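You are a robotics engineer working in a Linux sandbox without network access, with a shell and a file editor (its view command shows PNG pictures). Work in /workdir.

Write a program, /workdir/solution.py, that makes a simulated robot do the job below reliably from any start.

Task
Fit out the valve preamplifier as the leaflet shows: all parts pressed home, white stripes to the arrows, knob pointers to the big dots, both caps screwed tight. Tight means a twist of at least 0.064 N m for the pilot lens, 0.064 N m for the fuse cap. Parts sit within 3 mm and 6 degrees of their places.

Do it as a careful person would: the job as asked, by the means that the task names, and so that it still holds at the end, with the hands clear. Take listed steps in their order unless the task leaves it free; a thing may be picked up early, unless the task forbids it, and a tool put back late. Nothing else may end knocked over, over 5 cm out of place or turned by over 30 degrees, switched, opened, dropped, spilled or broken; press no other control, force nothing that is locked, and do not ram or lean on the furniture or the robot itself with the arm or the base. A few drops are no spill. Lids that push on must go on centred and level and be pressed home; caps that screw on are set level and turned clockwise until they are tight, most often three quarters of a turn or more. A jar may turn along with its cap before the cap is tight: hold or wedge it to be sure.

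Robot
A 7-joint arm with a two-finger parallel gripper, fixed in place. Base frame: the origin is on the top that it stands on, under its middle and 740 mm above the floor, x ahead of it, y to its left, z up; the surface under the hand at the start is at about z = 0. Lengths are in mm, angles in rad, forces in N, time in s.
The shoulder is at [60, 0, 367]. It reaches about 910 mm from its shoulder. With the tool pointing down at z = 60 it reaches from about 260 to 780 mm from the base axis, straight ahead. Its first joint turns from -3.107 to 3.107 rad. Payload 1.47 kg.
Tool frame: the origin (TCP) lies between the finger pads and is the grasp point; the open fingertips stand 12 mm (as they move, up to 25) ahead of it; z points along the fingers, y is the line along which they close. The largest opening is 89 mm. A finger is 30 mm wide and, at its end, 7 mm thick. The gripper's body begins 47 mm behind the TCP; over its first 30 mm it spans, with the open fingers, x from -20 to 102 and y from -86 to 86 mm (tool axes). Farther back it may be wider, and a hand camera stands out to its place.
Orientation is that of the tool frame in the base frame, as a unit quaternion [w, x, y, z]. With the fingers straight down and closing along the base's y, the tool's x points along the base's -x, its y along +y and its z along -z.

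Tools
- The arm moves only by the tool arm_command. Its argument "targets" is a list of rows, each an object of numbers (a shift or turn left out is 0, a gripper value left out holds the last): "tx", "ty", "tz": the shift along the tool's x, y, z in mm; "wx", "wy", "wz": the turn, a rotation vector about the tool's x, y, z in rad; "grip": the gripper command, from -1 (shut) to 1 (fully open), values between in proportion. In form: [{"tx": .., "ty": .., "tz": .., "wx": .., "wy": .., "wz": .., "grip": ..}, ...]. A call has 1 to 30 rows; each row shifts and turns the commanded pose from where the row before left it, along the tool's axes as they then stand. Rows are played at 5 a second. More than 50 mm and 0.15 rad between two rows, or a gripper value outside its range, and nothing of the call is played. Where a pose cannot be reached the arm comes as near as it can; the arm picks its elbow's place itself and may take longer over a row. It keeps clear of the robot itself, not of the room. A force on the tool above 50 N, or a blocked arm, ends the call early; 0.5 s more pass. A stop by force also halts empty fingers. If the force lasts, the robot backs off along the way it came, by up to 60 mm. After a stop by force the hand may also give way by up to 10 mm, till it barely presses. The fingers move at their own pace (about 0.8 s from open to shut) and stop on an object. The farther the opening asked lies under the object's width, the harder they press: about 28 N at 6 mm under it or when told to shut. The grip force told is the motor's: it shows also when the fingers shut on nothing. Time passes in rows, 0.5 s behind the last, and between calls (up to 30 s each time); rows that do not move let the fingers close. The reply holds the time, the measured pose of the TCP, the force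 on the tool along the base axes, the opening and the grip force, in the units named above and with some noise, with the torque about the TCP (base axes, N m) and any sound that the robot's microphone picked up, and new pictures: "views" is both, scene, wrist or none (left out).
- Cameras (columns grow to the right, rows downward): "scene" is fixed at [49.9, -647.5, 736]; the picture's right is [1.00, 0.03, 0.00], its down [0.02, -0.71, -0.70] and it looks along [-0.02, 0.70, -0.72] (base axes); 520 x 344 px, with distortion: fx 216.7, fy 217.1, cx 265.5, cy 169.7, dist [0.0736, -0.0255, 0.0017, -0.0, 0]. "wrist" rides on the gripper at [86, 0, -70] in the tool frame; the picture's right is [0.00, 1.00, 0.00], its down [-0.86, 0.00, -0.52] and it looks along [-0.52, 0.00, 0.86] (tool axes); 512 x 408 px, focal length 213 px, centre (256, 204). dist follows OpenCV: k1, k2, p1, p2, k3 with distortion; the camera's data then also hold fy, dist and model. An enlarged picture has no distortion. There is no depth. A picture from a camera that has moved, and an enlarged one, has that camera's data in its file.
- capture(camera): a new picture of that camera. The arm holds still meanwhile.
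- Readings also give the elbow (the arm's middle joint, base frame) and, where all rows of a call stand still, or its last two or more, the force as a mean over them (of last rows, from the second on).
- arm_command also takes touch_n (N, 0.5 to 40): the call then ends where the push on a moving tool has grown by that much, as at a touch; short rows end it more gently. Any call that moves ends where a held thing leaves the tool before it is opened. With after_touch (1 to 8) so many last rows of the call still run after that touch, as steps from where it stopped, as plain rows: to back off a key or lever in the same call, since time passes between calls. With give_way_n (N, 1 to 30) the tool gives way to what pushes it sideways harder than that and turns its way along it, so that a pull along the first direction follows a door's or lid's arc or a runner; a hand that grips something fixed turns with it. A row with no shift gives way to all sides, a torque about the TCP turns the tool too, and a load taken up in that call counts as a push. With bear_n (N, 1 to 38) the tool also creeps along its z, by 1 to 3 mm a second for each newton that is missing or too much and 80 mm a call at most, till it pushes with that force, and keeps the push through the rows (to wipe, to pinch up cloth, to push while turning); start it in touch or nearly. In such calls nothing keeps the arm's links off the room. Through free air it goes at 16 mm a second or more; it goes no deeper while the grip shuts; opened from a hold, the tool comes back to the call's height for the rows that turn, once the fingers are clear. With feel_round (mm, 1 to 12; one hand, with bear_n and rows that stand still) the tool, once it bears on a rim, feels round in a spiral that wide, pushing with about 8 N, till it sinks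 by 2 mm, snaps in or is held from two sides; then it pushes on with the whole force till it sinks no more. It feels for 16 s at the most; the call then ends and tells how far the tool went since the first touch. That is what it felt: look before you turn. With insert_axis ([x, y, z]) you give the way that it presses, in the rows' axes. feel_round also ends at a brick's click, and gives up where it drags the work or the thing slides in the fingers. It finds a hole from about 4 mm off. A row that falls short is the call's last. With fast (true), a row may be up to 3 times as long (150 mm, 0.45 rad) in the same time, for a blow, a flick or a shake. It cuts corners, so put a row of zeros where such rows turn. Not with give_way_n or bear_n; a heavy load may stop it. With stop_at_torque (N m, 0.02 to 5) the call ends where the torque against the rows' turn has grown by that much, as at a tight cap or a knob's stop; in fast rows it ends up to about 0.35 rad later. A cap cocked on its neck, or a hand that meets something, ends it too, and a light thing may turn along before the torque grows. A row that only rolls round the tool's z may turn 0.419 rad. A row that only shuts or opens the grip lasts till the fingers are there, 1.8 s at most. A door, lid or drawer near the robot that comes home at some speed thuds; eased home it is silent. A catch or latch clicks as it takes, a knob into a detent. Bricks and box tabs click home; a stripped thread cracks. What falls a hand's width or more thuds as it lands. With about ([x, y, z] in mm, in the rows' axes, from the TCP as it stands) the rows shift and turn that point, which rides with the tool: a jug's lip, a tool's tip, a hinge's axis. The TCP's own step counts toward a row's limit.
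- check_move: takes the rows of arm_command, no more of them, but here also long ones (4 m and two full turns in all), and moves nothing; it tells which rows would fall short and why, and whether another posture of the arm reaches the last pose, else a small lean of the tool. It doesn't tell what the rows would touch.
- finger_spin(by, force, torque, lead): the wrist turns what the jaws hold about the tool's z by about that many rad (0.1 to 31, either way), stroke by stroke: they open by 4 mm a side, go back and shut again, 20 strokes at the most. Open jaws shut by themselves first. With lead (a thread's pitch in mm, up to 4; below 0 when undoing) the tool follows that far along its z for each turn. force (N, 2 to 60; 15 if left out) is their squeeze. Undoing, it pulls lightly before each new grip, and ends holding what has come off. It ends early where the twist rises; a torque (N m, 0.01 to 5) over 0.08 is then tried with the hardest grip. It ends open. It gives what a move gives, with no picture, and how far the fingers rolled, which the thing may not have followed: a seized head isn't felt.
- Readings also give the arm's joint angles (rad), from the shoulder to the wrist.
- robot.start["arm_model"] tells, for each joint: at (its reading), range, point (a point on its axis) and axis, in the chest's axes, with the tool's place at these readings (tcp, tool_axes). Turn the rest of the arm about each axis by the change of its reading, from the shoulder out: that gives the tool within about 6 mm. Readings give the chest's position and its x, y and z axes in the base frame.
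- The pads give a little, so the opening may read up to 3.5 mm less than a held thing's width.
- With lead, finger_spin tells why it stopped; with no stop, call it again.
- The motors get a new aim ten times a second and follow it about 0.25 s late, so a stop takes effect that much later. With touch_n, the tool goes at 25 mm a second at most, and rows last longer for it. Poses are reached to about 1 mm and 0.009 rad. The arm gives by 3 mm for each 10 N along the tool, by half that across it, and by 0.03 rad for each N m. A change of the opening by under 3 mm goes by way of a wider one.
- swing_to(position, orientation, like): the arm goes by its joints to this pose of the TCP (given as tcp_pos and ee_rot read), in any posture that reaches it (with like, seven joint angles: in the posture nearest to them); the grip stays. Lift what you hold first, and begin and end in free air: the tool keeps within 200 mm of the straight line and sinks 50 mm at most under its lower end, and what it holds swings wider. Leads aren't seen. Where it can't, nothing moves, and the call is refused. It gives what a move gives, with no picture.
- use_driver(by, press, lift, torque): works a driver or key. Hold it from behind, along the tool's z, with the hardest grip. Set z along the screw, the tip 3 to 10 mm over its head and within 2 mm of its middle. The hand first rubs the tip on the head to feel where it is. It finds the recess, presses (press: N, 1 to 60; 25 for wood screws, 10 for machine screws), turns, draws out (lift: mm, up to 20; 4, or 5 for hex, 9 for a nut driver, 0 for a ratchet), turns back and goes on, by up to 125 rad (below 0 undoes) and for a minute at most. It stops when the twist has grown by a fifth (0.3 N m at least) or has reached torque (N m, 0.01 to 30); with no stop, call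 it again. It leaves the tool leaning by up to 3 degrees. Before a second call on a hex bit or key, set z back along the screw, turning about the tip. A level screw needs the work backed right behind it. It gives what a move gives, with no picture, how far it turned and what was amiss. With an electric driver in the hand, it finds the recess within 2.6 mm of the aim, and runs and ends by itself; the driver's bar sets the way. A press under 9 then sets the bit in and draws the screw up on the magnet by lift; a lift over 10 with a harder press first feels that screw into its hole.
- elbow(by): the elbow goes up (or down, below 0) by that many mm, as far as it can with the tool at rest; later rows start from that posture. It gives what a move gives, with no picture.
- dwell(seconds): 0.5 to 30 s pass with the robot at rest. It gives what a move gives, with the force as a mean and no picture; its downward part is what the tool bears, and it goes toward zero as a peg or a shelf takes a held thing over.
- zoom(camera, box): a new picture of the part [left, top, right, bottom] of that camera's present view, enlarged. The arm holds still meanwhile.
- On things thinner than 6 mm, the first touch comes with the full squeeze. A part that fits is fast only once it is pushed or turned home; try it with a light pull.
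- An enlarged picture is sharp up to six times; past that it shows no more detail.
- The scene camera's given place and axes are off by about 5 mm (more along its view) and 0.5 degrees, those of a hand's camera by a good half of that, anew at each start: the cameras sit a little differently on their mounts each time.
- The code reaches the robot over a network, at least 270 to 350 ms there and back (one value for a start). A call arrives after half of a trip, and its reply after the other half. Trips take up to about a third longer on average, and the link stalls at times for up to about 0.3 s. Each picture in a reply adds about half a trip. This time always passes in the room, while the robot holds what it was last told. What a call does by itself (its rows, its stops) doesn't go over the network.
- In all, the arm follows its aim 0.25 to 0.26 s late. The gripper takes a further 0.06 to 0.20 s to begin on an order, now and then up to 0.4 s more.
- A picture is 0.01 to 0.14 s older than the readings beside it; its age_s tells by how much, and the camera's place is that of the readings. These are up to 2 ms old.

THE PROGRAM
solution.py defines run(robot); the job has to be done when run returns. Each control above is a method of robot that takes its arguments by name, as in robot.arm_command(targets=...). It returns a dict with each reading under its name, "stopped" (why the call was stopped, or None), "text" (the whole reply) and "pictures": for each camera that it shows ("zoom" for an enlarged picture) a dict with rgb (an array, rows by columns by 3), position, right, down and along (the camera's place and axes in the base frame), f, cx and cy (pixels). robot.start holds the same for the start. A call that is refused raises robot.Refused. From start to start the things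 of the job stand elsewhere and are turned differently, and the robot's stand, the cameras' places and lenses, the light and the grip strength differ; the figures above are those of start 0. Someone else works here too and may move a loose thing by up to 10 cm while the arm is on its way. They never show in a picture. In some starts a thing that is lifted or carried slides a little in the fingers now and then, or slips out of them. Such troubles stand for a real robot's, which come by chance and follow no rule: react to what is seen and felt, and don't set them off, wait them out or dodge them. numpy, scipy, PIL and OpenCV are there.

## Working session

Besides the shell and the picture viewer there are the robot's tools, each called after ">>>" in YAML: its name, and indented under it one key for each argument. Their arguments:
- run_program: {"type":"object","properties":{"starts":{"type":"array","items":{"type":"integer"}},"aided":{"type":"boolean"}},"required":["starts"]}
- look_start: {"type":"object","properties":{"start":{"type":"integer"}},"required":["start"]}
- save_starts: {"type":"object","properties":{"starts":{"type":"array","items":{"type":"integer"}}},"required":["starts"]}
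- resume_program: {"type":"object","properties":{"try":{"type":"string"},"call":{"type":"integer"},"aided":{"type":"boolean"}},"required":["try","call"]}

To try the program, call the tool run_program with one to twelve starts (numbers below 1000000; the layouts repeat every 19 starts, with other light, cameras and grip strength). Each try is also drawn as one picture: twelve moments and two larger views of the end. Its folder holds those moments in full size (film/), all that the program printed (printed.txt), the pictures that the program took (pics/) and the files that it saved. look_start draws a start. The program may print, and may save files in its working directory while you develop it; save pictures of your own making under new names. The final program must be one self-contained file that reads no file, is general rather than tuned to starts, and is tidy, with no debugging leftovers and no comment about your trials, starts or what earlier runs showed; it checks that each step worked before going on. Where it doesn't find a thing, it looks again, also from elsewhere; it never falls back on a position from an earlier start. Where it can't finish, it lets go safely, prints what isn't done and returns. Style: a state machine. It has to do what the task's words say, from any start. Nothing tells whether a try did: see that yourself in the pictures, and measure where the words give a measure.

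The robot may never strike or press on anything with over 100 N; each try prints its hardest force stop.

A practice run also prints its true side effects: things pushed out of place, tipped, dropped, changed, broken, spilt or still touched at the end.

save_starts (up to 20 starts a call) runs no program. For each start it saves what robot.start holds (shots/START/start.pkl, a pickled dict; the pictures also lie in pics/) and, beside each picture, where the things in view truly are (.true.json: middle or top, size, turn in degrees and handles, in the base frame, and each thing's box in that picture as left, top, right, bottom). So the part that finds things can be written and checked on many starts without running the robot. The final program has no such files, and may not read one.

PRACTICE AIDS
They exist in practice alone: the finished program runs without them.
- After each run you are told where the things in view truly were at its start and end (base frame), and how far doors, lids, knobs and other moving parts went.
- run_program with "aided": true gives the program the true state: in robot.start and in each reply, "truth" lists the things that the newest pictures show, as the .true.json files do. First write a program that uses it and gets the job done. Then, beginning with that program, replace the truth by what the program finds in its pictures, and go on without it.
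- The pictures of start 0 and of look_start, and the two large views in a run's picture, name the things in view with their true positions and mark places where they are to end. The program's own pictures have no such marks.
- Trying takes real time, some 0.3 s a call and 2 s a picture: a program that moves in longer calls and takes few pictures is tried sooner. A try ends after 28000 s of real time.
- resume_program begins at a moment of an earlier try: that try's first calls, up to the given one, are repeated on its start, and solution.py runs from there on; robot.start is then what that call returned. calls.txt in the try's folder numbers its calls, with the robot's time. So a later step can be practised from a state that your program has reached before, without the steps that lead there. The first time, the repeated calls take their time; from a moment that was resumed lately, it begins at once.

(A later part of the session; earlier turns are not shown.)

>>> run_program:
  starts: [104,106,107,95,96,103,113,98,101,110]
  aided: true

```text
start 104: the program ran to its end; ended at 1113 s after 685 calls; force stops 0; side effects: none; picture: runs/027_start104/film.png
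truly, at the start (base frame, mm): preamplifier chassis middle [335.0, -208.0, 56.0], turned 180.0 degrees; short glass valve middle [693.0, -393.0, 39.0], turned 62.0 degrees; short glass valve middle [635.0, -360.0, 39.0], turned -106.0 degrees; short glass valve middle [450.0, -379.0, 39.0], turned -121.0 degrees; tall glass valve middle [737.0, -292.0, 19.0], turned -4.0 degrees; tall glass valve middle [580.0, -395.0, 19.0], turned 0.0 degrees; rectifier glass valve middle [377.0, -371.0, 47.0], turned 154.0 degrees; input transformer middle [590.0, -12.0, 35.0], turned -50.0 degrees; output transformer middle [484.0, -34.0, 35.0], turned -91.0 degrees; valve shield middle [211.0, -39.0, 43.0], turned -79.0 degrees; valve shield middle [197.0, -376.0, 43.0], turned 32.0 degrees; valve shield middle [44.0, -317.0, 43.0], turned 83.0 degrees; pointer knob middle [-76.0, -489.0, 10.0], turned 153.0 degrees; pointer knob middle [338.0, -61.0, 10.0], turned -159.0 degrees; pointer knob middle [64.0, -258.0, 10.0], turned 101.0 degrees; pointer knob middle [135.0, -189.0, 10.0], turned -82.0 degrees
truly, at the end (base frame, mm): preamplifier chassis middle [335.0, -208.0, 56.0], turned 180.0 degrees; cartridge fuse middle [92.0, -166.0, 3.0], turned -15.0 degrees; short glass valve middle [693.0, -393.0, 39.0], turned 62.0 degrees; short glass valve middle [635.0, -360.0, 39.0], turned -106.0 degrees; short glass valve middle [450.0, -379.0, 39.0], turned -121.0 degrees; tall glass valve middle [737.0, -292.0, 19.0], turned -4.0 degrees; tall glass valve middle [580.0, -395.0, 19.0], turned 0.0 degrees; rectifier glass valve middle [377.0, -371.0, 47.0], turned 154.0 degrees; input transformer middle [590.0, -12.0, 35.0], turned -50.0 degrees; output transformer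 middle [484.0, -34.0, 35.0], turned -91.0 degrees; valve shield middle [211.0, -39.0, 43.0], turned -79.0 degrees; valve shield middle [197.0, -376.0, 43.0], turned 32.0 degrees; valve shield middle [44.0, -317.0, 43.0], turned 83.0 degrees; pointer knob middle [416.0, -142.0, 66.0], turned -179.0 degrees; pointer knob middle [338.0, -61.0, 10.0], turned -159.0 degrees; pointer knob middle [64.0, -258.0, 10.0], turned 101.0 degrees
fitted 2 t 1113.3 cpu 506 MB 275

start 106: the program ran to its end; ended at 1204 s after 625 calls; force stops 0; side effects: none; picture: runs/027_start106/film.png
truly, at the start (base frame, mm): preamplifier chassis middle [258.0, 298.0, 56.0], turned -93.0 degrees; short glass valve middle [-4.0, 377.0, 39.0], turned 32.0 degrees; short glass valve middle [88.0, 667.0, 39.0], turned 171.0 degrees; short glass valve middle [456.0, 649.0, 39.0], turned 112.0 degrees; tall glass valve middle [338.0, 635.0, 59.0], turned -110.0 degrees; tall glass valve middle [111.0, 514.0, 18.0], turned -76.0 degrees; rectifier glass valve middle [438.0, 447.0, 47.0], turned -152.0 degrees; input transformer middle [23.0, 599.0, 35.0], turned -23.0 degrees; output transformer middle [509.0, 552.0, 35.0], turned -122.0 degrees; valve shield middle [508.0, 14.0, 43.0], turned 172.0 degrees; valve shield middle [437.0, 86.0, 43.0], turned 113.0 degrees; valve shield middle [374.0, -170.0, 43.0], turned 48.0 degrees; pointer knob middle [404.0, 228.0, 10.0], turned 65.0 degrees; pointer knob middle [436.0, 301.0, 10.0], turned -116.0 degrees; pointer knob middle [314.0, 89.0, 10.0], turned 138.0 degrees; pointer knob middle [455.0, -127.0, 10.0], turned -125.0 degrees
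truly, at the end (base frame, mm): preamplifier chassis middle [258.0, 298.0, 56.0], turned -93.0 degrees; short glass valve middle [-4.0, 377.0, 39.0], turned 32.0 degrees; short glass valve middle [88.0, 667.0, 39.0], turned 171.0 degrees; short glass valve middle [456.0, 649.0, 39.0], turned 112.0 degrees; tall glass valve middle [338.0, 635.0, 59.0], turned -110.0 degrees; tall glass valve middle [111.0, 514.0, 18.0], turned -76.0 degrees; rectifier glass valve middle [438.0, 447.0, 47.0], turned -152.0 degrees; input transformer middle [23.0, 599.0, 35.0], turned -23.0 degrees; output transformer middle [509.0, 552.0, 35.0], turned -122.0 degrees; valve shield middle [508.0, 14.0, 43.0], turned 172.0 degrees; valve shield middle [437.0, 86.0, 43.0], turned 113.0 degrees; valve shield middle [374.0, -170.0, 43.0], turned 48.0 degrees; pointer knob middle [294.0, 297.0, 66.0], turned 21.0 degrees; pointer knob middle [436.0, 301.0, 10.0], turned -116.0 degrees; pointer knob middle [314.0, 89.0, 10.0], turned 138.0 degrees; pointer knob middle [196.0, 382.0, 66.0], turned -88.0 degrees
fitted 2 t 1203.6 cpu 480 MB 290

start 107: the program ran to its end; ended at 1134 s after 611 calls; force stops 0; side effects: none; picture: runs/027_start107/film.png
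truly, at the start (base frame, mm): preamplifier chassis middle [275.0, 190.0, 56.0], turned -90.0 degrees; short glass valve middle [72.0, 346.0, 39.0], turned 28.0 degrees; short glass valve middle [112.0, 614.0, 39.0], turned 40.0 degrees; short glass valve middle [420.0, 590.0, 39.0], turned -84.0 degrees; tall glass valve middle [194.0, 635.0, 21.0], turned 24.0 degrees; tall glass valve middle [150.0, 398.0, 19.0], turned 5.0 degrees; rectifier glass valve middle [413.0, 482.0, 47.0], turned -63.0 degrees; input transformer middle [431.0, 331.0, 35.0], turned 70.0 degrees; output transformer middle [503.0, 448.0, 35.0], turned 148.0 degrees; valve shield middle [322.0, -46.0, 43.0], turned -164.0 degrees; valve shield middle [423.0, 224.0, 43.0], turned 71.0 degrees; valve shield middle [379.0, -189.0, 43.0], turned 113.0 degrees; pointer knob middle [414.0, 41.0, 10.0], turned -76.0 degrees; pointer knob middle [427.0, -40.0, 10.0], turned -175.0 degrees; pointer knob middle [390.0, -100.0, 10.0], turned 94.0 degrees; pointer knob middle [211.0, -204.0, 10.0], turned 32.0 degrees
truly, at the end (base frame, mm): preamplifier chassis middle [275.0, 190.0, 56.0], turned -90.0 degrees; short glass valve middle [72.0, 346.0, 39.0], turned 28.0 degrees; short glass valve middle [112.0, 614.0, 39.0], turned 40.0 degrees; short glass valve middle [420.0, 590.0, 39.0], turned -84.0 degrees; tall glass valve middle [194.0, 635.0, 21.0], turned 24.0 degrees; tall glass valve middle [150.0, 398.0, 19.0], turned 5.0 degrees; rectifier glass valve middle [413.0, 482.0, 47.0], turned -63.0 degrees; input transformer middle [431.0, 331.0, 35.0], turned 70.0 degrees; output transformer middle [503.0, 448.0, 35.0], turned 148.0 degrees; valve shield middle [322.0, -46.0, 43.0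], turned -164.0 degrees; valve shield middle [423.0, 224.0, 43.0], turned 71.0 degrees; valve shield middle [379.0, -189.0, 43.0], turned 113.0 degrees; pointer knob middle [414.0, 41.0, 10.0], turned -76.0 degrees; pointer knob middle [209.0, 217.0, 66.0], turned -85.0 degrees; pointer knob middle [455.0, 70.0, 10.0], turned 123.0 degrees; pointer knob middle [211.0, -204.0, 10.0], turned 32.0 degrees
fitted 2 t 1134.3 cpu 469 MB 279

start 95: the program ran to its end; ended at 1727 s after 776 calls; force stops 0; side effects: none; picture: runs/027_start95/film.png
truly, at the start (base frame, mm): preamplifier chassis middle [437.0, 162.0, 56.0], turned 137.0 degrees; short glass valve middle [801.0, 371.0, 15.0], turned -37.0 degrees; short glass valve middle [491.0, 317.0, 15.0], turned 47.0 degrees; short glass valve middle [712.0, 89.0, 39.0], turned 74.0 degrees; tall glass valve middle [854.0, 274.0, 19.0], turned 178.0 degrees; tall glass valve middle [795.0, 200.0, 18.0], turned 0.0 degrees; rectifier glass valve middle [649.0, 70.0, 47.0], turned -49.0 degrees; input transformer middle [741.0, 426.0, 18.0], turned -50.0 degrees; output transformer middle [439.0, 375.0, 35.0], turned 67.0 degrees; valve shield middle [576.0, -30.0, 43.0], turned -89.0 degrees; valve shield middle [309.0, -283.0, 43.0], turned -78.0 degrees; valve shield middle [67.0, -170.0, 43.0], turned -156.0 degrees; pointer knob middle [413.0, -121.0, 10.0], turned 43.0 degrees; pointer knob middle [327.0, -31.0, 10.0], turned 176.0 degrees; pointer knob middle [335.0, -218.0, 10.0], turned -42.0 degrees; pointer knob middle [421.0, -188.0, 10.0], turned 96.0 degrees
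truly, at the end (base frame, mm): preamplifier chassis middle [437.0, 162.0, 56.0], turned 137.0 degrees; cartridge fuse middle [187.0, 112.0, 3.0], turned 108.0 degrees; short glass valve middle [801.0, 371.0, 15.0], turned -37.0 degrees; short glass valve middle [491.0, 317.0, 15.0], turned 47.0 degrees; short glass valve middle [712.0, 89.0, 39.0], turned 74.0 degrees; tall glass valve middle [854.0, 274.0, 19.0], turned 178.0 degrees; tall glass valve middle [795.0, 200.0, 18.0], turned 0.0 degrees; rectifier glass valve middle [649.0, 70.0, 47.0], turned -49.0 degrees; input transformer middle [741.0, 426.0, 18.0], turned -50.0 degrees; output transformer middle [439.0, 375.0, 35.0], turned 67.0 degrees; valve shield middle [576.0, -30.0, 43.0], turned -89.0 degrees; valve shield middle [309.0, -283.0, 43.0], turned -78.0 degrees; valve shield middle [67.0, -170.0, 43.0], turned -156.0 degrees; pointer knob middle [413.0, -121.0, 10.0], turned 43.0 degrees; pointer knob middle [236.0, 106.0, 12.0], turned 30.0 degrees; pointer knob middle [501.0, 193.0, 66.0], turned 138.0 degrees
fitted 1 t 1727.0 cpu 740 MB 246

start 96: the program ran to its end; ended at 1806 s after 778 calls; force stops 0; side effects: none; picture: runs/027_start96/film.png
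truly, at the start (base frame, mm): preamplifier chassis middle [275.0, 390.0, 56.0], turned -90.0 degrees; short glass valve middle [135.0, 799.0, 39.0], turned -99.0 degrees; short glass valve middle [79.0, 652.0, 39.0], turned -76.0 degrees; short glass valve middle [434.0, 677.0, 39.0], turned 20.0 degrees; tall glass valve middle [90.0, 556.0, 19.0], turned -13.0 degrees; tall glass valve middle [111.0, 483.0, 19.0], turned 116.0 degrees; rectifier glass valve middle [401.0, 600.0, 47.0], turned -83.0 degrees; input transformer middle [259.0, 604.0, 41.0], turned -61.0 degrees; output transformer middle [101.0, 360.0, 35.0], turned -119.0 degrees; valve shield middle [429.0, 371.0, 43.0], turned -111.0 degrees; valve shield middle [231.0, 118.0, 43.0], turned -34.0 degrees; valve shield middle [318.0, 173.0, 43.0], turned 156.0 degrees; pointer knob middle [307.0, 88.0, 10.0], turned -135.0 degrees; pointer knob middle [411.0, -47.0, 10.0], turned 77.0 degrees; pointer knob middle [432.0, 165.0, 10.0], turned -25.0 degrees; pointer knob middle [280.0, -67.0, 10.0], turned 97.0 degrees
truly, at the end (base frame, mm): preamplifier chassis middle [275.0, 390.0, 56.0], turned -90.0 degrees; cartridge fuse middle [182.0, 133.0, 3.0], turned -18.0 degrees; short glass valve middle [135.0, 799.0, 39.0], turned -99.0 degrees; short glass valve middle [79.0, 652.0, 39.0], turned -76.0 degrees; short glass valve middle [434.0, 677.0, 39.0], turned 20.0 degrees; tall glass valve middle [90.0, 556.0, 19.0], turned -13.0 degrees; tall glass valve middle [111.0, 483.0, 19.0], turned 116.0 degrees; rectifier glass valve middle [401.0, 600.0, 47.0], turned -83.0 degrees; input transformer middle [259.0, 604.0, 41.0], turned -61.0 degrees; output transformer middle [101.0, 360.0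, 35.0], turned -119.0 degrees; valve shield middle [429.0, 371.0, 43.0], turned -111.0 degrees; valve shield middle [299.0, 111.0, 43.0], turned -44.0 degrees; valve shield middle [318.0, 173.0, 43.0], turned 156.0 degrees; pointer knob middle [259.0, 347.0, 66.0], turned 80.0 degrees; pointer knob middle [411.0, -47.0, 10.0], turned 77.0 degrees; pointer knob middle [432.0, 165.0, 10.0], turned -25.0 degrees
rol)(**arguments)
                 ~~~~~~~~~~~~~~~~~~~~~~~~~~~~^^^^^^^^^^^^^
  File "solution.py", line 2536, in f
    if time.time()-s.t0>LIMIT[0] or s.t>LIMIT[1]: raise RuntimeError('watchdog')
                                                  ^^^^^^^^^^^^^^^^^^^^^^^^^^^^^^
RuntimeError: watchdog

fitted 1 t 1805.9 cpu 823 MB 246

start 103: the program ran to its end; ended at 1731 s after 754 calls; force stops 0; side effects: none; picture: runs/027_start103/film.png
truly, at the start (base frame, mm): preamplifier chassis middle [462.0, -146.0, 56.0], turned -135.0 degrees; cartridge fuse middle [495.0, -396.0, 16.0], turned 136.0 degrees; short glass valve middle [445.0, 183.0, 39.0], turned -122.0 degrees; short glass valve middle [167.0, 209.0, 18.0], turned 54.0 degrees; short glass valve middle [278.0, -98.0, 39.0], turned 118.0 degrees; tall glass valve middle [352.0, 3.0, 19.0], turned 100.0 degrees; tall glass valve middle [209.0, -10.0, 19.0], turned -171.0 degrees; rectifier glass valve middle [249.0, -213.0, 47.0], turned -133.0 degrees; input transformer middle [366.0, 236.0, 35.0], turned 129.0 degrees; output transformer middle [399.0, 43.0, 35.0], turned 146.0 degrees; valve shield middle [796.0, -231.0, 43.0], turned 19.0 degrees; valve shield middle [699.0, -412.0, 43.0], turned 118.0 degrees; valve shield middle [673.0, -146.0, 43.0], turned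 -10.0 degrees; pointer knob middle [603.0, -195.0, 10.0], turned 124.0 degrees; pointer knob middle [742.0, -194.0, 10.0], turned 81.0 degrees; pointer knob middle [722.0, -94.0, 10.0], turned -123.0 degrees
truly, at the end (base frame, mm): preamplifier chassis middle [462.0, -146.0, 56.0], turned -135.0 degrees; short glass valve middle [445.0, 183.0, 39.0], turned -122.0 degrees; short glass valve middle [167.0, 209.0, 18.0], turned 54.0 degrees; short glass valve middle [278.0, -98.0, 39.0], turned 118.0 degrees; tall glass valve middle [352.0, 3.0, 19.0], turned 100.0 degrees; tall glass valve middle [209.0, -10.0, 19.0], turned -171.0 degrees; rectifier glass valve middle [249.0, -213.0, 47.0], turned -133.0 degrees; input transformer middle [366.0, 236.0, 35.0], turned 129.0 degrees; output transformer middle [399.0, 43.0, 35.0], turned 146.0 degrees; valve shield middle [796.0, -231.0, 43.0], turned 19.0 degrees; valve shield middle [699.0, -412.0, 43.0], turned 118.0 degrees; valve shield middle [672.0, -145.0, 43.0], turned -9.0 degrees; pointer knob middle [603.0, -195.0, 10.0], turned 124.0 degrees; pointer knob middle [434.0, -80.0, 66.0], turned -131.0 degrees; pointer knob middle [540.0, -103.0, 64.0], turned 109.0 degrees; pointer knob middle [621.0, -267.0, 10.0], turned -112.0 degrees
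fitted 1 t 1730.5 cpu 796 MB 257

start 113: the program ran to its end; ended at 1887 s after 740 calls; force stops 0; side effects: none; picture: runs/027_start113/film.png
truly, at the start (base frame, mm): preamplifier chassis middle [415.0, 163.0, 56.0], turned -44.0 degrees; cartridge fuse middle [256.0, 58.0, 16.0], turned 12.0 degrees; short glass valve middle [800.0, 306.0, 19.0], turned -48.0 degrees; short glass valve middle [538.0, 356.0, 39.0], turned 13.0 degrees; short glass valve middle [676.0, 373.0, 39.0], turned 26.0 degrees; tall glass valve middle [726.0, 141.0, 19.0], turned -61.0 degrees; tall glass valve middle [639.0, 160.0, 59.0], turned -95.0 degrees; rectifier glass valve middle [804.0, 195.0, 16.0], turned 45.0 degrees; input transformer middle [479.0, 397.0, 35.0], turned -31.0 degrees; output transformer middle [585.0, 299.0, 41.0], turned -150.0 degrees; valve shield middle [326.0, 8.0, 43.0], turned 136.0 degrees; valve shield middle [177.0, -249.0, 43.0], turned 139.0 degrees; valve shield middle [194.0, -108.0, 43.0], turned -58.0 degrees; pointer knob middle [351.0, -47.0, 10.0], turned 172.0 degrees; pointer knob middle [283.0, -149.0, 10.0], turned -43.0 degrees; pointer knob middle [531.0, -42.0, 10.0], turned 177.0 degrees
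truly, at the end (base frame, mm): preamplifier chassis middle [415.0, 163.0, 56.0], turned -44.0 degrees; cartridge fuse middle [421.0, 42.0, 57.0], turned -105.0 degrees; short glass valve middle [800.0, 306.0, 19.0], turned -48.0 degrees; short glass valve middle [527.0, 426.0, 16.0], turned 9.0 degrees; short glass valve middle [676.0, 373.0, 39.0], turned 26.0 degrees; tall glass valve middle [726.0, 141.0, 19.0], turned -61.0 degrees; tall glass valve middle [518.0, 368.0, 18.0], turned -81.0 degrees; rectifier glass valve middle [804.0, 195.0, 16.0], turned 45.0 degrees; input transformer middle [479.0, 397.0, 35.0], turned -31.0 degrees; output transformer middle [585.0, 299.0, 41.0], turned -150.0 degrees; valve shield middle [326.0, 8.0, 43.0], turned 136.0 degrees; valve shield middle [177.0, -249.0, 43.0], turned 139.0 degrees; valve shield middle [194.0, -108.0, 43.0], turned -58.0 degrees; pointer knob middle [351.0, -47.0, 10.0], turned 172.0 degrees; pointer knob middle [350.0, 134.0, 66.0], turned -45.0 degrees; pointer knob middle [475.0, 45.0, 66.0], turned -84.0 degrees
rol)(**arguments)
                 ~~~~~~~~~~~~~~~~~~~~~~~~~~~~^^^^^^^^^^^^^
  File "solution.py", line 2536, in f
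    if time.time()-s.t0>LIMIT[0] or s.t>LIMIT[1]: raise RuntimeError('watchdog')
                                                  ^^^^^^^^^^^^^^^^^^^^^^^^^^^^^^
RuntimeError: watchdog

fitted 1 t 1886.6 cpu 852 MB 250

start 98: the program ran to its end; ended at 1520 s after 793 calls; force stops 0; side effects: none; picture: runs/027_start98/film.png
truly, at the start (base frame, mm): preamplifier chassis middle [488.0, -177.0, 56.0], turned 180.0 degrees; cartridge fuse middle [274.0, 33.0, 16.0], turned -7.0 degrees; short glass valve middle [802.0, 8.0, 39.0], turned -166.0 degrees; short glass valve middle [692.0, 94.0, 39.0], turned 151.0 degrees; short glass valve middle [830.0, -249.0, 45.0], turned -17.0 degrees; tall glass valve middle [806.0, -339.0, 19.0], turned 100.0 degrees; tall glass valve middle [502.0, -334.0, 19.0], turned 67.0 degrees; rectifier glass valve middle [877.0, -42.0, 47.0], turned -114.0 degrees; input transformer middle [611.0, -337.0, 35.0], turned 133.0 degrees; output transformer middle [621.0, 75.0, 35.0], turned -109.0 degrees; valve shield middle [222.0, -235.0, 43.0], turned -164.0 degrees; valve shield middle [358.0, -334.0, 43.0], turned -142.0 degrees; valve shield middle [228.0, -465.0, 43.0], turned -89.0 degrees; pointer knob middle [165.0, -77.0, 10.0], turned 57.0 degrees; pointer knob middle [359.0, -23.0, 10.0], turned 63.0 degrees; pointer knob middle [493.0, 49.0, 10.0], turned -137.0 degrees
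truly, at the end (base frame, mm): preamplifier chassis middle [488.0, -176.0, 56.0], turned -180.0 degrees; short glass valve middle [802.0, 8.0, 39.0], turned -166.0 degrees; short glass valve middle [692.0, 94.0, 39.0], turned 151.0 degrees; short glass valve middle [830.0, -249.0, 45.0], turned -17.0 degrees; tall glass valve middle [806.0, -339.0, 19.0], turned 100.0 degrees; tall glass valve middle [502.0, -334.0, 19.0], turned 67.0 degrees; rectifier glass valve middle [877.0, -42.0, 47.0], turned -114.0 degrees; input transformer middle [611.0, -337.0, 35.0], turned 133.0 degrees; output transformer middle [621.0, 75.0, 35.0], turned -109.0 degrees; valve shield middle [222.0, -235.0, 43.0], turned -164.0 degrees; valve shield middle [358.0, -334.0, 43.0], turned -142.0 degrees; valve shield middle [228.0, -465.0, 43.0], turned -89.0 degrees; pointer knob middle [211.0, 23.0, 22.0], turned 149.0 degrees; pointer knob middle [359.0, -23.0, 10.0], turned 63.0 degrees; pointer knob middle [493.0, 49.0, 10.0], turned -137.0 degrees; pointer knob middle [568.0, -110.0, 66.0], turned 179.0 degrees
fitted 5 t 1520.3 cpu 342 MB 244

start 101: the program ran to its end; ended at 1286 s after 721 calls; force stops 1, the hardest at 50 N; side effects: none; picture: runs/027_start101/film.png
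truly, at the start (base frame, mm): preamplifier chassis middle [208.0, 288.0, 56.0], turned -3.0 degrees; short glass valve middle [128.0, 435.0, 39.0], turned 152.0 degrees; short glass valve middle [194.0, 690.0, 39.0], turned 56.0 degrees; short glass valve middle [18.0, 617.0, 39.0], turned 60.0 degrees; tall glass valve middle [397.0, 663.0, 19.0], turned -170.0 degrees; tall glass valve middle [370.0, 734.0, 20.0], turned -36.0 degrees; rectifier glass valve middle [275.0, 435.0, 47.0], turned 137.0 degrees; input transformer middle [426.0, 384.0, 35.0], turned -68.0 degrees; output transformer middle [105.0, 548.0, 35.0], turned 132.0 degrees; valve shield middle [389.0, 77.0, 43.0], turned -140.0 degrees; valve shield middle [422.0, 148.0, 43.0], turned 156.0 degrees; valve shield middle [258.0, 126.0, 43.0], turned -26.0 degrees; pointer knob middle [429.0, 291.0, 10.0], turned -84.0 degrees; pointer knob middle [399.0, -55.0, 10.0], turned -154.0 degrees; pointer knob middle [416.0, 220.0, 10.0], turned -80.0 degrees; pointer knob middle [480.0, -65.0, 10.0], turned 179.0 degrees
truly, at the end (base frame, mm): preamplifier chassis middle [197.0, 304.0, 56.0], turned -7.0 degrees; cartridge fuse middle [189.0, 120.0, 16.0], turned 85.0 degrees; short glass valve middle [128.0, 435.0, 39.0], turned 152.0 degrees; short glass valve middle [194.0, 690.0, 39.0], turned 56.0 degrees; short glass valve middle [18.0, 617.0, 39.0], turned 60.0 degrees; tall glass valve middle [397.0, 663.0, 19.0], turned -170.0 degrees; tall glass valve middle [370.0, 734.0, 20.0], turned -36.0 degrees; rectifier glass valve middle [275.0, 435.0, 47.0], turned 137.0 degrees; input transformer middle [426.0, 384.0, 35.0], turned -68.0 degrees; output transformer middle [105.0, 548.0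, 35.0], turned 132.0 degrees; valve shield middle [389.0, 77.0, 43.0], turned -140.0 degrees; valve shield middle [422.0, 148.0, 43.0], turned 156.0 degrees; valve shield middle [258.0, 126.0, 43.0], turned -26.0 degrees; pointer knob middle [429.0, 291.0, 10.0], turned -84.0 degrees; pointer knob middle [367.0, 14.0, 10.0], turned -110.0 degrees; pointer knob middle [162.0, 242.0, 66.0], turned -8.0 degrees
fitted 1 t 1285.9 cpu 285 MB 232

start 110: the program ran to its end; ended at 974 s after 557 calls; force stops 0; side effects: none; picture: runs/027_start110/film.png
truly, at the start (base frame, mm): preamplifier chassis middle [390.0, -275.0, 56.0], turned 180.0 degrees; cartridge fuse middle [249.0, -114.0, 16.0], turned -27.0 degrees; short glass valve middle [633.0, -18.0, 39.0], turned 127.0 degrees; short glass valve middle [603.0, -122.0, 39.0], turned 116.0 degrees; short glass valve middle [371.0, -70.0, 39.0], turned -172.0 degrees; tall glass valve middle [695.0, -398.0, 19.0], turned -76.0 degrees; tall glass valve middle [448.0, -47.0, 19.0], turned 126.0 degrees; rectifier glass valve middle [702.0, -489.0, 47.0], turned -75.0 degrees; input transformer middle [760.0, -122.0, 35.0], turned -139.0 degrees; output transformer middle [594.0, -426.0, 18.0], turned -3.0 degrees; valve shield middle [-17.0, -386.0, 43.0], turned -177.0 degrees; valve shield middle [59.0, -461.0, 43.0], turned 101.0 degrees; valve shield middle [65.0, -206.0, 43.0], turned -118.0 degrees; pointer knob middle [-14.0, -454.0, 10.0], turned -142.0 degrees; pointer knob middle [186.0, -364.0, 10.0], turned -161.0 degrees; pointer knob middle [151.0, -482.0, 10.0], turned 98.0 degrees
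truly, at the end (base frame, mm): preamplifier chassis middle [390.0, -275.0, 56.0], turned -180.0 degrees; cartridge fuse middle [308.0, -235.0, 57.0], turned -121.0 degrees; short glass valve middle [633.0, -18.0, 39.0], turned 127.0 degrees; short glass valve middle [603.0, -122.0, 39.0], turned 116.0 degrees; short glass valve middle [371.0, -70.0, 39.0], turned -172.0 degrees; tall glass valve middle [695.0, -398.0, 19.0], turned -76.0 degrees; tall glass valve middle [448.0, -47.0, 19.0], turned 126.0 degrees; rectifier glass valve middle [702.0, -489.0, 47.0], turned -75.0 degrees; input transformer middle [760.0, -122.0, 35.0], turned -139.0 degrees; output transformer middle [594.0, -426.0, 18.0], turned -3.0 degrees; valve shield middle [-17.0, -386.0, 43.0], turned -177.0 degrees; valve shield middle [59.0, -461.0, 43.0], turned 101.0 degrees; valve shield middle [65.0, -206.0, 43.0], turned -118.0 degrees; pointer knob middle [471.0, -209.0, 66.0], turned 179.0 degrees; pointer knob middle [186.0, -364.0, 10.0], turned -161.0 degrees; pointer knob middle [151.0, -482.0, 10.0], turned 98.0 degrees
fitted 2 t 974.0 cpu 422 MB 266
```

```bash
cd /workdir; cat > tmp/brief.sh <<'E'
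# brief log
grep -v "^ still there\|^ seated\|^ trim\|straighten \[.*\] -> \[[^]]*\]$" $1/debug.txt | sed -E 's/straighten \[[^]]*\] -> \[[^]]*\]//; s/ +/ /g; s/\[ /[/g; s/\(.(power valve|fuse cap|black knob|red knob|pre valve|fuse|bulb|lens|shield|rectifier|input transformer|output transformer)., .([0-9.]+)., .([0-9.]+).\)/\1:\2\/\3/g; s/\.0,/,/g; s/\.0\]/]/g' | cut -c1-${2:-170}
E
sh tmp/brief.sh runs/027_start104 | head -70
```

```text
calibrated ['0.95'] [334.6 -208.7 -0. ] [0.2 2.8 5.6 6.5 -2.7 -1.8]
calibrated ['0.96'] [334.6 -208.7 -0. ] [0.6 2.9 5.5 6.5 -3.6 -2.5]
survey [334.6 -208.7 -0. ] 179.9 19 [0.603 2.863 5.464 0.006 -0.004 -0.002]
early []
== gain knob t 114
 identify black knob [135. -189. 10.] 0.62: [black knob:0.54/0.58, black knob:0.43/0.58, fuse cap:0.41/0.22, red knob:0.25/0.56, lens:0.17/0.23]
 study black knob [134.8 -188.9 10.3] [0. 0. 1.] mark 0.87 views 2 TRUE[-70.8 -69.1 -0.3] tilt 0/0 yaw -175.8
 plan 1.4 seat slant 15 gap 7.0 w 22
 take miss [-0.3 0.7 -0.1] width 21.9 force [0.8 0.9 -0.2] 28.1
DROP black knob [274. -188. 359.]
carry: dropped
 recover [274. -188. 359.] [0.1 -0.1 -0.6] 67.2 None [-0.99, -0.752, -0.093, 2.649, 0.461, 1.251, -1.927] TRUE[-20.3 25.1 -270.1] tilt 98/43
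 seek black knob [274. -188. 20.] 200 [([260, -163, 66], 0.25), ([217, -322, 13], 0.21), ([234, -321, 13], 0.2), ([260, -164, 65], 0.19)]
== gain knob t 179
 identify black knob [-76. -490. 10.] 0.51: [black knob:0.46/0.60, black knob:0.46/0.60, fuse cap:0.31/0.22, red knob:0.22/0.60]
 study black knob [-75.4 -489. 10.2] [0. -0. 1.] mark 0.86 views 2 TRUE[-0.6 0. -0.2] tilt 0/0 yaw 0.9
 plan 0.1 seat slant 0 gap 7.0 w 22
 take miss [-0.6 -0.5 0.5] width 22.1 force [0.8 0.3 -0.5] 27.8
 fixture 0.94 [-0.4 -0.3 -0. ] in hand: 0.58/0.58 [-2. 0. 0.] share 0.49 moved [-0.2 -0. -0.2] 0.0 mark 0.0 0.00 TRUE[-0. -0.4 -0.3] tilt 0/0 yaw 1.2
== bulb t 231
 identify bulb [134. -373. 14.] 0.49: [bulb:0.37/0.54, bulb:0.37/0.55]
 study bulb [132.6 -373.1 14. ] [0. -0. 1.] mark 1.00 views 2 TRUE[-68.6 115.1 -4. ] tilt 0/0
 plan 0.6 seat slant 0 gap 7.0 w 11.0
 take miss [0. -0.5 0.4] width 10.8 force [-0.9 0. -0.8] 28.0
DROP bulb [390. -250. 242.]
carry: dropped
 recover [390. -250. 242.] [0.2 -0.1 -0.6] 66.3 None [-1.131, 0.335, 0.674, 1.936, -0.401, 1.44, -0.269] TRUE[39.5 108. -150.4] tilt 0/29
 seek bulb [390. -250. 20.] 200 [([293, -183, 58], 0.16), ([562, -284, 27], 0.12), ([502, -113, 14], 0.12), ([314, -118, 57], 0.11)]
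== bulb t 283
 identify bulb [916. -122. 14.] 0.16: []
 seek bulb [916. -122. 20.] 130 [([925, -121, 8], 0.18), ([926, -158, 8], 0.18), ([929, -120, 6], 0.16), ([929, -158, 6], 0.16)]
== bulb t 305
 identify bulb [925. -121. 8.] 0.18: [fuse:0.16/0.18, bulb:0.16/0.35, bulb:0.16/0.34, bulb:0.15/0.32, bulb:0.13/0.31]
== bulb t 313
 identify bulb [926. -158. 8.] 0.18: [fuse:0.20/0.25, bulb:0.15/0.26, bulb:0.15/0.33, bulb:0.15/0.40, bulb:0.13/0.28]
== fuse t 321
 identify fuse [61. -196. 16.] 0.23: [fuse:0.22/0.79, fuse:0.15/0.79]
 study fuse [61.2 -196.3 16. ] [0. 0. 1.] mark 1.00 views 2 TRUE[-0.2 0.3 -0. ] tilt 0/0
 plan 0.5 seat slant 15 gap 7.0 w 6
 take miss [0.1 0.2 -0. ] width 6.2 force [-0.8 -0.1 0.5] 27.9
DROP fuse [58. -150. 304.]
carry: dropped
 recover [58. -150. 304.] [0.9 -0.4 0.2] 66.4 None [-1.587, -0.452, -0.035, 2.573, 0.019, 1.724, -0.51] TRUE[30.2 -30.7 -277.9] tilt 90/29
 found again False [-0.3 -0.1 0. ] 0.1
 seek fuse [58. -150. 20.] 200 [([201, -290, 112], 0.33), ([200, -290, 113], 0.3), ([81, -209, 14], 0.26), ([56, -213, 12], 0.26)]
== fuse t 386
 identify fuse [201. -290. 112.] 0.33: [fuse:0.23/0.40, fuse:0.20/0.27, fuse:0.20/0.34, fuse:0.18/0.23, shield:0.23/0.30]
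== fuse t 399
 identify fuse [81. -209. 14.] 0.26: [fuse:0.23/0.51, fuse:0.22/0.29, fuse:0.19/0.08, fuse:0.19/0.40, fuse:0.16/0.04]
== fuse t 407
 identify fuse [56. -213. 12.] 0.26: [fuse:0.20/0.21, fuse:0.19/0.23, fuse:0.18/0.36, fuse:0.16/0.12]
== bulb t 416
 identify bulb [293. -183. 58.] 0.16: [bulb:0.21/0.55, bulb:0.21/0.51, fuse:0.16/0.30, bulb:0.18/0.53, bulb:0.18/0.48]
 study bulb [293.8 -183.4 59.9] [-0.64 -0.76 0.12] mark 1.00 views 2 TRUE[-34.8 21.4 6.1] tilt 98/83
 plan 5.5 [-88. -484. 7.] slant 75 gap 3.5 w 11.0
 take miss [0. -0.8 -1.3] width 11.3 force [0.3 -0.1 -0.6] 28.1
 in hand: 0.51/0.51 [0. 0. 0.] share 0.75 moved [0. 0. 0.] 0.1 mark 0.0 0.00 TRUE[161.8 214.9 -17.5] tilt 0/90
== bulb t 469
 identify bulb [-97. -473. 7.] 0.21: [bulb:0.31/0.75, bulb:0.31/0.75, bulb:0.30/0.77, bulb:0.30/0.77, fuse:0.20/0.31]
 study bulb [-96.1 -472.7 5.9] [-0.64 0.76 0.04] mark 1.00 views 2 TRUE[160.1 214.7 4.1] tilt 0/87
 plan 2.9 [-97. -473. 0.] slant 30 gap 7.0 w 11.0
 take miss [-0.5 0.7 -1. ] width 10.6 force [-0.6 -0.1 -0.4] 27.6
 in hand: 0.62/0.62 [-1. 0. 0.] share 0.73 moved [-0.3 -0. -0.2] 0.0 mark 0.0 0.00 TRUE[161.2 214.8 -23.6] tilt 0/0
== bulb t 513
 identify bulb [-97. -473. 14.] 0.30: [bulb:0.30/0.62, bulb:0.30/0.62, fuse:0.18/0.25, fuse:0.15/0.22, fuse:0.12/0.19]
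 study bulb [-98.5 -472.3 14. ] [0. 0. 1.] mark 1.00 views 2 TRUE[162.5 214.3 -4. ] tilt 0/0
 plan 0.5 seat slant 0 gap 7.0 w 11.0
 take miss [-0.7 -0.1 -0.6] width 10.7 force [-0.6 -0.1 0.1] 28.1
 fixture 0.93 [-0.4 -0.2 0. ] in hand: 0.60/0.55 [-2. 1. 0.] share 0.40 moved [0. 0. 0.] 0.0 mark 0.0 0.00 TRUE[-52.9 0.5 -36.5] tilt 0/0
== fuse t 569
```

```bash
cd /workdir; sh tmp/brief.sh runs/027_start98 150
```

```text
calibrated ['0.95'] [488.3 -177.4 -0. ] [0.4 -0. -1.3 3.4 2.9 -5. ]
calibrated ['0.92'] [488.2 -177.6 -0. ] [0.7 -0.3 -1.5 2.7 1.8 -4. ]
survey [488.2 -177.6 -0. ] 180.0 19 [0.704 -0.341 -1.54 0.003 0.002 -0.004]
early []
== gain knob t 119
 identify black knob [165. -77. 10.] 0.62: [black knob:0.60/0.65, black knob:0.59/0.64, fuse cap:0.43/0.23, red knob:0.27/0.64, lens:0.16/0.13]
 study black knob [164.5 -77.5 10.3] [-0. 0. 1.] mark 0.83 views 2 TRUE[0.5 0.5 -0.3] tilt 0/0 yaw 0.9
 plan 1.8 seat slant 30 gap 7.0 w 22
 take miss [0.6 -0. 0.6] width 22.0 force [0.4 0.8 0.7] 27.6
DROP black knob [332. -89. 234.]
carry: dropped
 recover [332. -89. 234.] [0. 0.2 0.2] 67.2 None [0.419, 0.01, -0.316, 2.419, -0.524, 1.408, -0.148] TRUE[37.4 79.3 -203.8] tilt 0/20
 seek black knob [332. -89. 20.] 200 [([268, -158, 10], 0.37), ([210, 20, 10], 0.31), ([211, 22, 22], 0.29), ([212, 20, 23], 0.18)]
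== gain knob t 180
 identify black knob [44. -236. 10.] 0.60: [black knob:0.43/0.67, black knob:0.43/0.66, fuse cap:0.27/0.24, red knob:0.21/0.66]
 study black knob [43.6 -235.4 10.2] [-0. 0. 1.] mark 0.84 views 2 TRUE[167.4 258.4 11.8] tilt 0/0 yaw 111.6
 plan 0.3 seat slant 15 gap 7.0 w 22
 take miss [0.8 -0.3 -0.2] width 21.2 force [0.9 0.2 0. ] 28.0
 fixture 0.90 [0.2 -0. -0. ] in hand: 0.77/0.77 [0. 0. 0.] share 0.66 moved [-0.3 0. -0.1] 0.1 mark 0.0 0.00 TRUE[-75.3 159. -90.5] tilt 0/0 yaw 43.2
== bulb t 238
 identify bulb [202. -286. 14.] 0.37: [bulb:0.30/0.55, bulb:0.30/0.52]
 study bulb [201.6 -286.2 14. ] [0. 0. 1.] mark 1.00 views 2 TRUE[157.4 263.2 -4. ] tilt 0/0
 plan 0.7 seat slant 0 gap 7.0 w 11.0
 take miss [0.6 0.6 0.2] width 11.1 force [-0.9 -1. 0.4] 27.9
DROP bulb [638. -118. 243.]
carry: dropped
 recover [638. -118. 243.] [-0.1 0.4 0.4] 66.4 None [-0.927, 0.62, 0.698, 1.663, 0.138, 1.002, 1.836] TRUE[-148.3 153.9 -207.8] tilt 0/29
 seek bulb [638. -118. 20.] 200 [([529, 11, 6], 0.3), ([691, -290, 7], 0.13), ([691, -257, 22], 0.12), ([708, -289, 7], 0.1)]
== bulb t 290
 identify bulb [529. 11. 6.] 0.30: [bulb:0.37/0.82, bulb:0.37/0.45, bulb:0.34/0.49, bulb:0.29/0.62, fuse:0.21/0.31]
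 study bulb [528.9 10.6 5.6] [-0.12 -0.99 0.09] mark 1.00 views 2 TRUE[-35.9 38.4 4.4] tilt 0/85
 plan 4.5 [-5. -451. 7.] slant 90 gap 7.0 w 11.0
 take miss [0.3 0.4 0.2] width 11.0 force [0.5 0.5 -0.6] 27.6
 in hand: 0.74/0.74 [0. 0. 0.] share 0.87 moved [-0.1 -0. -0.1] 0.0 mark 0.0 0.00 TRUE[225.8 464.5 -5.3] tilt 0/90
== bulb t 345
 identify bulb [-15. -442. 7.] 0.37: [bulb:0.37/0.71, bulb:0.36/0.66, bulb:0.36/0.71, bulb:0.35/0.76, fuse:0.16/0.18]
 study bulb [-15.7 -443.9 5.6] [-0.78 0.62 0.12] mark 1.00 views 2 TRUE[226.7 466.9 16.4] tilt 0/83
 plan 2.8 [-16. -441. 0.] slant 30 gap 7.0 w 11.0
 take miss [-0.6 -0.5 -1. ] width 11.2 force [0.6 -0.6 0.2] 27.7
 in hand: 0.58/0.58 [0. 0. 0.] share 0.71 moved [-0.2 -0. -0.2] 0.0 mark 0.0 0.00 TRUE[225.2 464.5 -13.3] tilt 0/0
== bulb t 394
 identify bulb [-16. -441. 14.] 0.37: [bulb:0.32/0.61, bulb:0.32/0.61, fuse:0.22/0.39, fuse:0.15/0.21, bulb:0.15/0.40]
 study bulb [-15.7 -442.1 14. ] [-0. 0. 1.] mark 1.00 views 2 TRUE[226.7 465.1 8. ] tilt 0/0
 plan 0.5 seat slant 0 gap 7.0 w 11.0
 take miss [0.2 -0.5 0.9] width 11.0 force [0.6 0.5 0.3] 27.7
 fixture 0.91 [-0.2 0.2 0. ] in hand: 0.71/0.71 [-1. 1. 0.] share 0.57 moved [-0.1 0. -0. ] 0.0 mark 0.0 0.00 TRUE[-130.1 159.7 -93.6] tilt 0/0
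== fuse t 446
 identify fuse [274. 33. 16.] 0.28: [fuse:0.28/0.74, fuse:0.20/0.74]
 study fuse [273.7 33.2 16. ] [-0. 0. 1.] mark 1.00 views 2 TRUE[0.3 -0.2 -0. ] tilt 0/0
 plan 0.5 seat slant 15 gap 7.0 w 6
 take miss [-0.3 0.7 -0.2] width 5.9 force [-0.3 -0.4 -0.5] 27.0
DROP fuse [335. 26. 193.]
carry: dropped
 recover [335. 26. 193.] [0.7 -0.2 0.8] 67.0 None [0.618, 0.129, -0.337, 2.356, -0.199, 1.326, 0.347] TRUE[-39.5 -143.7 -167.1] tilt 90/29
 seek fuse [335. 26. 20.] 200 [([266, 213, 2], 0.25), ([296, 33, 11], 0.24), ([297, 31, 13], 0.24), ([280, 15, 11], 0.23)]
== fuse t 506
 identify fuse [266. 213. 2.] 0.25: [fuse:0.19/0.42, fuse:0.19/0.41, fuse:0.18/0.38, fuse:0.18/0.39, fuse:0.17/0.43]
== fuse t 522
 identify fuse [296. 33. 11.] 0.24: [fuse:0.25/0.23, fuse:0.24/0.42, fuse:0.24/0.43, fuse:0.24/0.40, fuse:0.15/0.17]
== fuse t 531
 identify fuse [280. 15. 11.] 0.23: [fuse:0.22/0.27, fuse:0.20/0.21, fuse:0.20/0.29, fuse:0.16/0.07, fuse:0.11/0.06]
== fuse t 548
 identify fuse [285. -120. 6.] 0.23: [fuse:0.32/0.67, fuse:0.31/0.74, fuse:0.31/0.70, fuse:0.21/0.35, fuse:0.19/0.27]
 study fuse [284.2 -128.5 3.1] [0.01 1. 0.04] mark 1.00 views 2 TRUE[-0.2 0.5 -0.1] tilt 90/88
 no plan; take cost inf
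 no push among 0
== fuse t 586
 identify fuse [284. -128. 3.] 0.31: [fuse:0.31/0.70, fuse:0.30/0.64, fuse:0.27/0.52, fuse:0.22/0.38, fuse:0.14/0.37]
 study fuse [284.1 -128.5 3.6] [-0. 1. 0.01] mark 1.00 views 2 TRUE[-0.1 0.5 -0.6] tilt 90/89
 no plan; take cost inf
 no push among 0
== fuse t 622
 identify fuse [284. -129. 4.] 0.31: [fuse:0.29/0.69, fuse:0.29/0.65, fuse:0.25/0.62, fuse:0.21/0.42, fuse:0.13/0.51]
 study fuse [284.1 -128.1 3.5] [0.01 1. 0.03] mark 1.00 views 2 TRUE[-0.1 0.1 -0.5] tilt 90/88
 no plan; take cost inf
 no push among 0
== fuse t 659
 identify fuse [284. -128. 3.] 0.29: [fuse:0.26/0.50, fuse:0.25/0.44, fuse:0.25/0.40, fuse:0.22/0.26, fuse:0.09/0.10]
 seek fuse [284. -128. 20.] 130 [([285, -128, 2], 0.26), ([285, -128, 3], 0.25), ([285, -134, 4], 0.23), ([358, -227, 115], 0.23)]
== fuse t 686
 identify fuse [285. -128. 2.] 0.26: [fuse:0.25/0.61, fuse:0.25/0.62, fuse:0.24/0.51, fuse:0.21/0.40, fuse:0.09/0.08]
 study fuse [285. -128.8 5.5] [-0.08 0.99 -0.15] mark 1.00 views 2 TRUE[-1. 0.8 -2.5] tilt 90/98
 plan 7.9 [-3. -452. 5.] slant 105 gap 7.0 w 6
 take miss [1.2 0.8 -1.7] width 6.1 force [0. 0.3 -0.2] 27.5
 in hand: 0.16/0.09 [5. 3. -0.05] share 0.84 SLID? 0.76 moved [-0. 0. -0.] 0.0 mark 0.0 0.00 TRUE[-1.2 0.6 -2. ] tilt 83/90
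== fuse t 742
 identify fuse [-16. -441. 5.] 0.25: [fuse:0.31/0.74, fuse:0.31/0.76, fuse:0.31/0.57, fuse:0.28/0.62, fuse:0.22/0.29]
 study fuse [-16.6 -441.5 4.1] [0.77 -0.64 -0.08] mark 1.00 views 2 TRUE[0.6 -0.5 -1.1] tilt 90/94
 plan 5.1 [-3. -452. 5.] slant 90 gap 7.0 w 6
 take miss [1.1 -0.1 0.4] width 6.4 force [-0.1 0. 0.4] 27.1
 in hand: 0.34/0.33 [2. 1. 0.05] share 0.70 moved [-0.1 0. -0.1] 0.1 mark 0.0 0.00 TRUE[0. 0.5 -1.3] tilt 94/90
== fuse t 794
 identify fuse [-16. -441. 5.] 0.31: [fuse:0.30/0.64, fuse:0.30/0.66, fuse:0.30/0.67, fuse:0.30/0.74]
 study fuse [-16.1 -441.4 3.2] [-0.78 0.63 0.03] mark 1.00 views 2 TRUE[0.1 -0.6 -0.2] tilt 90/88
 plan 3.6 seat slant 45 gap 7.0 w 6
 take miss [0.1 0.3 -0.8] width 6.3 force [0.1 -0.3 0.3] 27.4
 fixture 0.88 [0.1 -0.4 -0. ] in hand: 0.50/0.48 [0. -2. -0.05] share 0.70 moved [-0.1 0. -0.1] 0.0 mark 0.0 0.00 TRUE[-0.6 0.2 0.4] tilt 178/0
 pressed [1.1 -0.5 -0. ] [-1.3 0.5 2.9]
== pilot lens t 862
 identify lens [267. -158. 16.] 0.61: [lens:0.53/0.68, lens:0.53/0.68, fuse cap:0.17/0.47, red knob:0.16/0.41]
 study lens [266.9 -158. 16. ] [-0. 0. 1.] mark 1.00 views 2 TRUE[86.1 47. 54. ] tilt 180/0
 plan 1.8 [80. -441. 0.] slant 15 gap 7.0 w 24.8
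 take miss [-0.4 0.4 0.1] width 24.5 force [-0.2 -0.5 0.5] 27.9
DROP lens [218. -232. 229.]
carry: dropped
 recover [218. -232. 229.] [0. -0.3 0.9] 67.0 None [-0.524, -0.468, -0.141, 2.808, -0.639, 0.983, 0.799] TRUE[138.7 126.2 -146.1] tilt 180/33
 seek lens [218. -232. 20.] 200 [([266, -310, 16], 0.27), ([264, -308, 16], 0.26), ([266, -315, 12], 0.15), ([266, -311, 9], 0.14)]
== pilot lens t 925
 identify lens [355. -363. 9.] 0.12: [power valve:0.12/0.20, power valve:0.12/0.29, fuse cap:0.15/0.21]
== pilot lens t 943
 identify lens [408. -183. 71.] 0.09: []
== pilot lens t 954
 identify lens [341. -390. 44.] 0.08: []
== fuse cap t 965
 identify fuse cap [266. -311. 12.] 0.66: [fuse cap:0.62/0.68, fuse cap:0.57/0.70, black knob:0.42/0.23, lens:0.20/0.33, red knob:0.19/0.32]
 study fuse cap [266.4 -310.3 12.1] [0. -0. 1.] mark 1.00 views 2 
 plan 1.1 seat slant 0 gap 7.0 w 23.0
 take miss [-0.8 0.8 -0.3] width 22.3 force [0.4 -0.4 -0.7] 27.6
DROP fuse cap [297. -293. 234.]
carry: dropped
 recover [297. -293. 234.] [1.1 -0.1 -0.3] 66.7 None [-0.965, -0.176, 0.298, 2.569, -0.641, 0.81, -0.131] 
 seek fuse cap [297. -293. 20.] 200 [([225, -321, 9], 0.3), ([225, -320, 9], 0.29), ([225, -321, 14], 0.23), ([228, -321, 12], 0.23)]
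== fuse cap t 1017
 identify fuse cap [225. -321. 9.] 0.30: [fuse cap:0.44/0.63, fuse cap:0.44/0.78, fuse cap:0.40/0.57, fuse cap:0.37/0.48, fuse cap:0.37/0.46]
 study fuse cap [225.5 -320.9 11.6] [-0.53 -0.85 0.01] mark 1.00 views 2 
 plan 2.9 [-10. -441. 7.] slant 60 gap 7.0 w 23.0
 take miss [-0.8 -0.9 0.7] width 23.0 force [0.2 -0.1 0.2] 28.2
 in hand: 0.80/0.79 [-3. 0. 0.] share 0.95 moved [-0.3 -0. -0.3] 0.0 mark 0.0 0.00 
== fuse cap t 1070
 identify fuse cap [-10. -441. 12.] 0.44: [fuse cap:0.62/0.69, fuse cap:0.61/0.70, fuse cap:0.57/0.61, black knob:0.46/0.29, black knob:0.41/0.39]
 study fuse cap [-4.6 -441. 12.1] [0. -0. 1.] mark 1.00 views 2 
 plan 1.3 [-16. -441. 0.] slant 0 gap 7.0 w 23.0
 take miss [0.6 0.1 0.5] width 22.9 force [-0.6 0.4 -0.4] 28.3
 in hand: 0.73/0.73 [1. 0. 0.] share 0.97 moved [-0.1 -0. -0.1] 0.1 mark 0.0 0.00 
== fuse cap t 1122
 identify fuse cap [-16. -441. 12.] 0.61: [fuse cap:0.57/0.68, fuse cap:0.57/0.65, fuse cap:0.50/0.55, black knob:0.40/0.26, black knob:0.37/0.38]
 study fuse cap [-15.8 -441.4 12.1] [0. 0. 1.] mark 1.00 views 2 
 plan 1.0 seat slant 0 gap 7.0 w 23.0
 take miss [0.5 -0.3 0.5] width 22.6 force [0.6 -0.4 -0.6] 27.8
 fixture 0.97 [-0. -0.2 -0. ] in hand: 0.80/0.80 [0. 0. 0.] share 0.85 moved [-0.1 0. -0.1] 0.0 mark 0.0 0.00 
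 spin [-1.2 0.2 -1.6] 4.398 None [-0.721, 0.056, 0.344, 2.815, -0.063, 0.269, 0.599]
 spin [-0.7 0.4 -2.6] 8.796 None [-0.459, 0.058, 0.096, 2.813, -0.014, 0.262, 1.824]
 spin [-0.8 0.2 -3.6] 11.954999999999998 the twist at the wrist rose to the torque asked for [-0.356, 0.061, -0.003, 2.812, 0.03, 0.262, 1.497]
== pilot lens t 1232
 seek lens [488. -178. -0.] 700 [([490, 46, 16], 0.34), ([-81, -434, 11], 0.33), ([492, 53, 16], 0.28), ([210, 22, 16], 0.27)]
== pilot lens t 1301
 identify lens [-81. -434. 11.] 0.33: [lens:0.38/0.77, lens:0.38/0.74, lens:0.38/0.76, lens:0.26/0.34, black knob:0.17/0.41]
 study lens [-81.5 -433.8 12.5] [0.99 0.11 0.01] mark 1.00 views 2 TRUE[434.5 323.8 57.5] tilt 180/90
 plan 2.7 [-9. -441. 7.] slant 60 gap 7.0 w 24.8
 take miss [1.1 -0.3 0.2] width 24.8 force [0.3 0.3 0.1] 27.8
 in hand: 0.59/0.59 [-1. 0. 0.] share 0.50 moved [-0.3 0. -0.2] 0.1 mark 0.0 0.00 TRUE[369.5 330.5 28.1] tilt 180/23
== pilot lens t 1378
 identify lens [-9. -441. 16.] 0.38: [lens:0.48/0.58, lens:0.47/0.56, black knob:0.28/0.44, red knob:0.23/0.34, lens:0.22/0.28]
 study lens [-6.8 -440.8 16.1] [-0. -0. 1.] mark 1.00 views 2 TRUE[359.8 330.8 53.9] tilt 180/0
 plan 1.1 seat slant 0 gap 7.0 w 24.8
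 take miss [0.8 -0.2 0.1] width 24.2 force [0.1 0.2 -0.2] 27.5
 fixture 0.93 [-0.1 -0.2 -0. ] in hand: 0.66/0.66 [-1. 0. 0.] share 0.71 moved [-0.2 -0. -0.2] 0.1 mark 0.0 0.00 TRUE[-270. 0.3 -46.9] tilt 180/0
 spin [-1.6 1. -3.3] 4.398 None [-0.227, 0.7, 0.038, 1.787, -0.033, 0.665, 0.393]
 spin [-1.4 0.7 -4.1] 8.796 None [0.052, 0.721, -0.265, 1.787, 0.274, 0.672, 1.456]
 spin [-1.3 0.4 -4.7] 12.443999999999999 the twist at the wrist rose to the torque asked for [0.017, 0.716, -0.229, 1.791, 0.243, 0.663, 1.121]
All parts are fitted.
```

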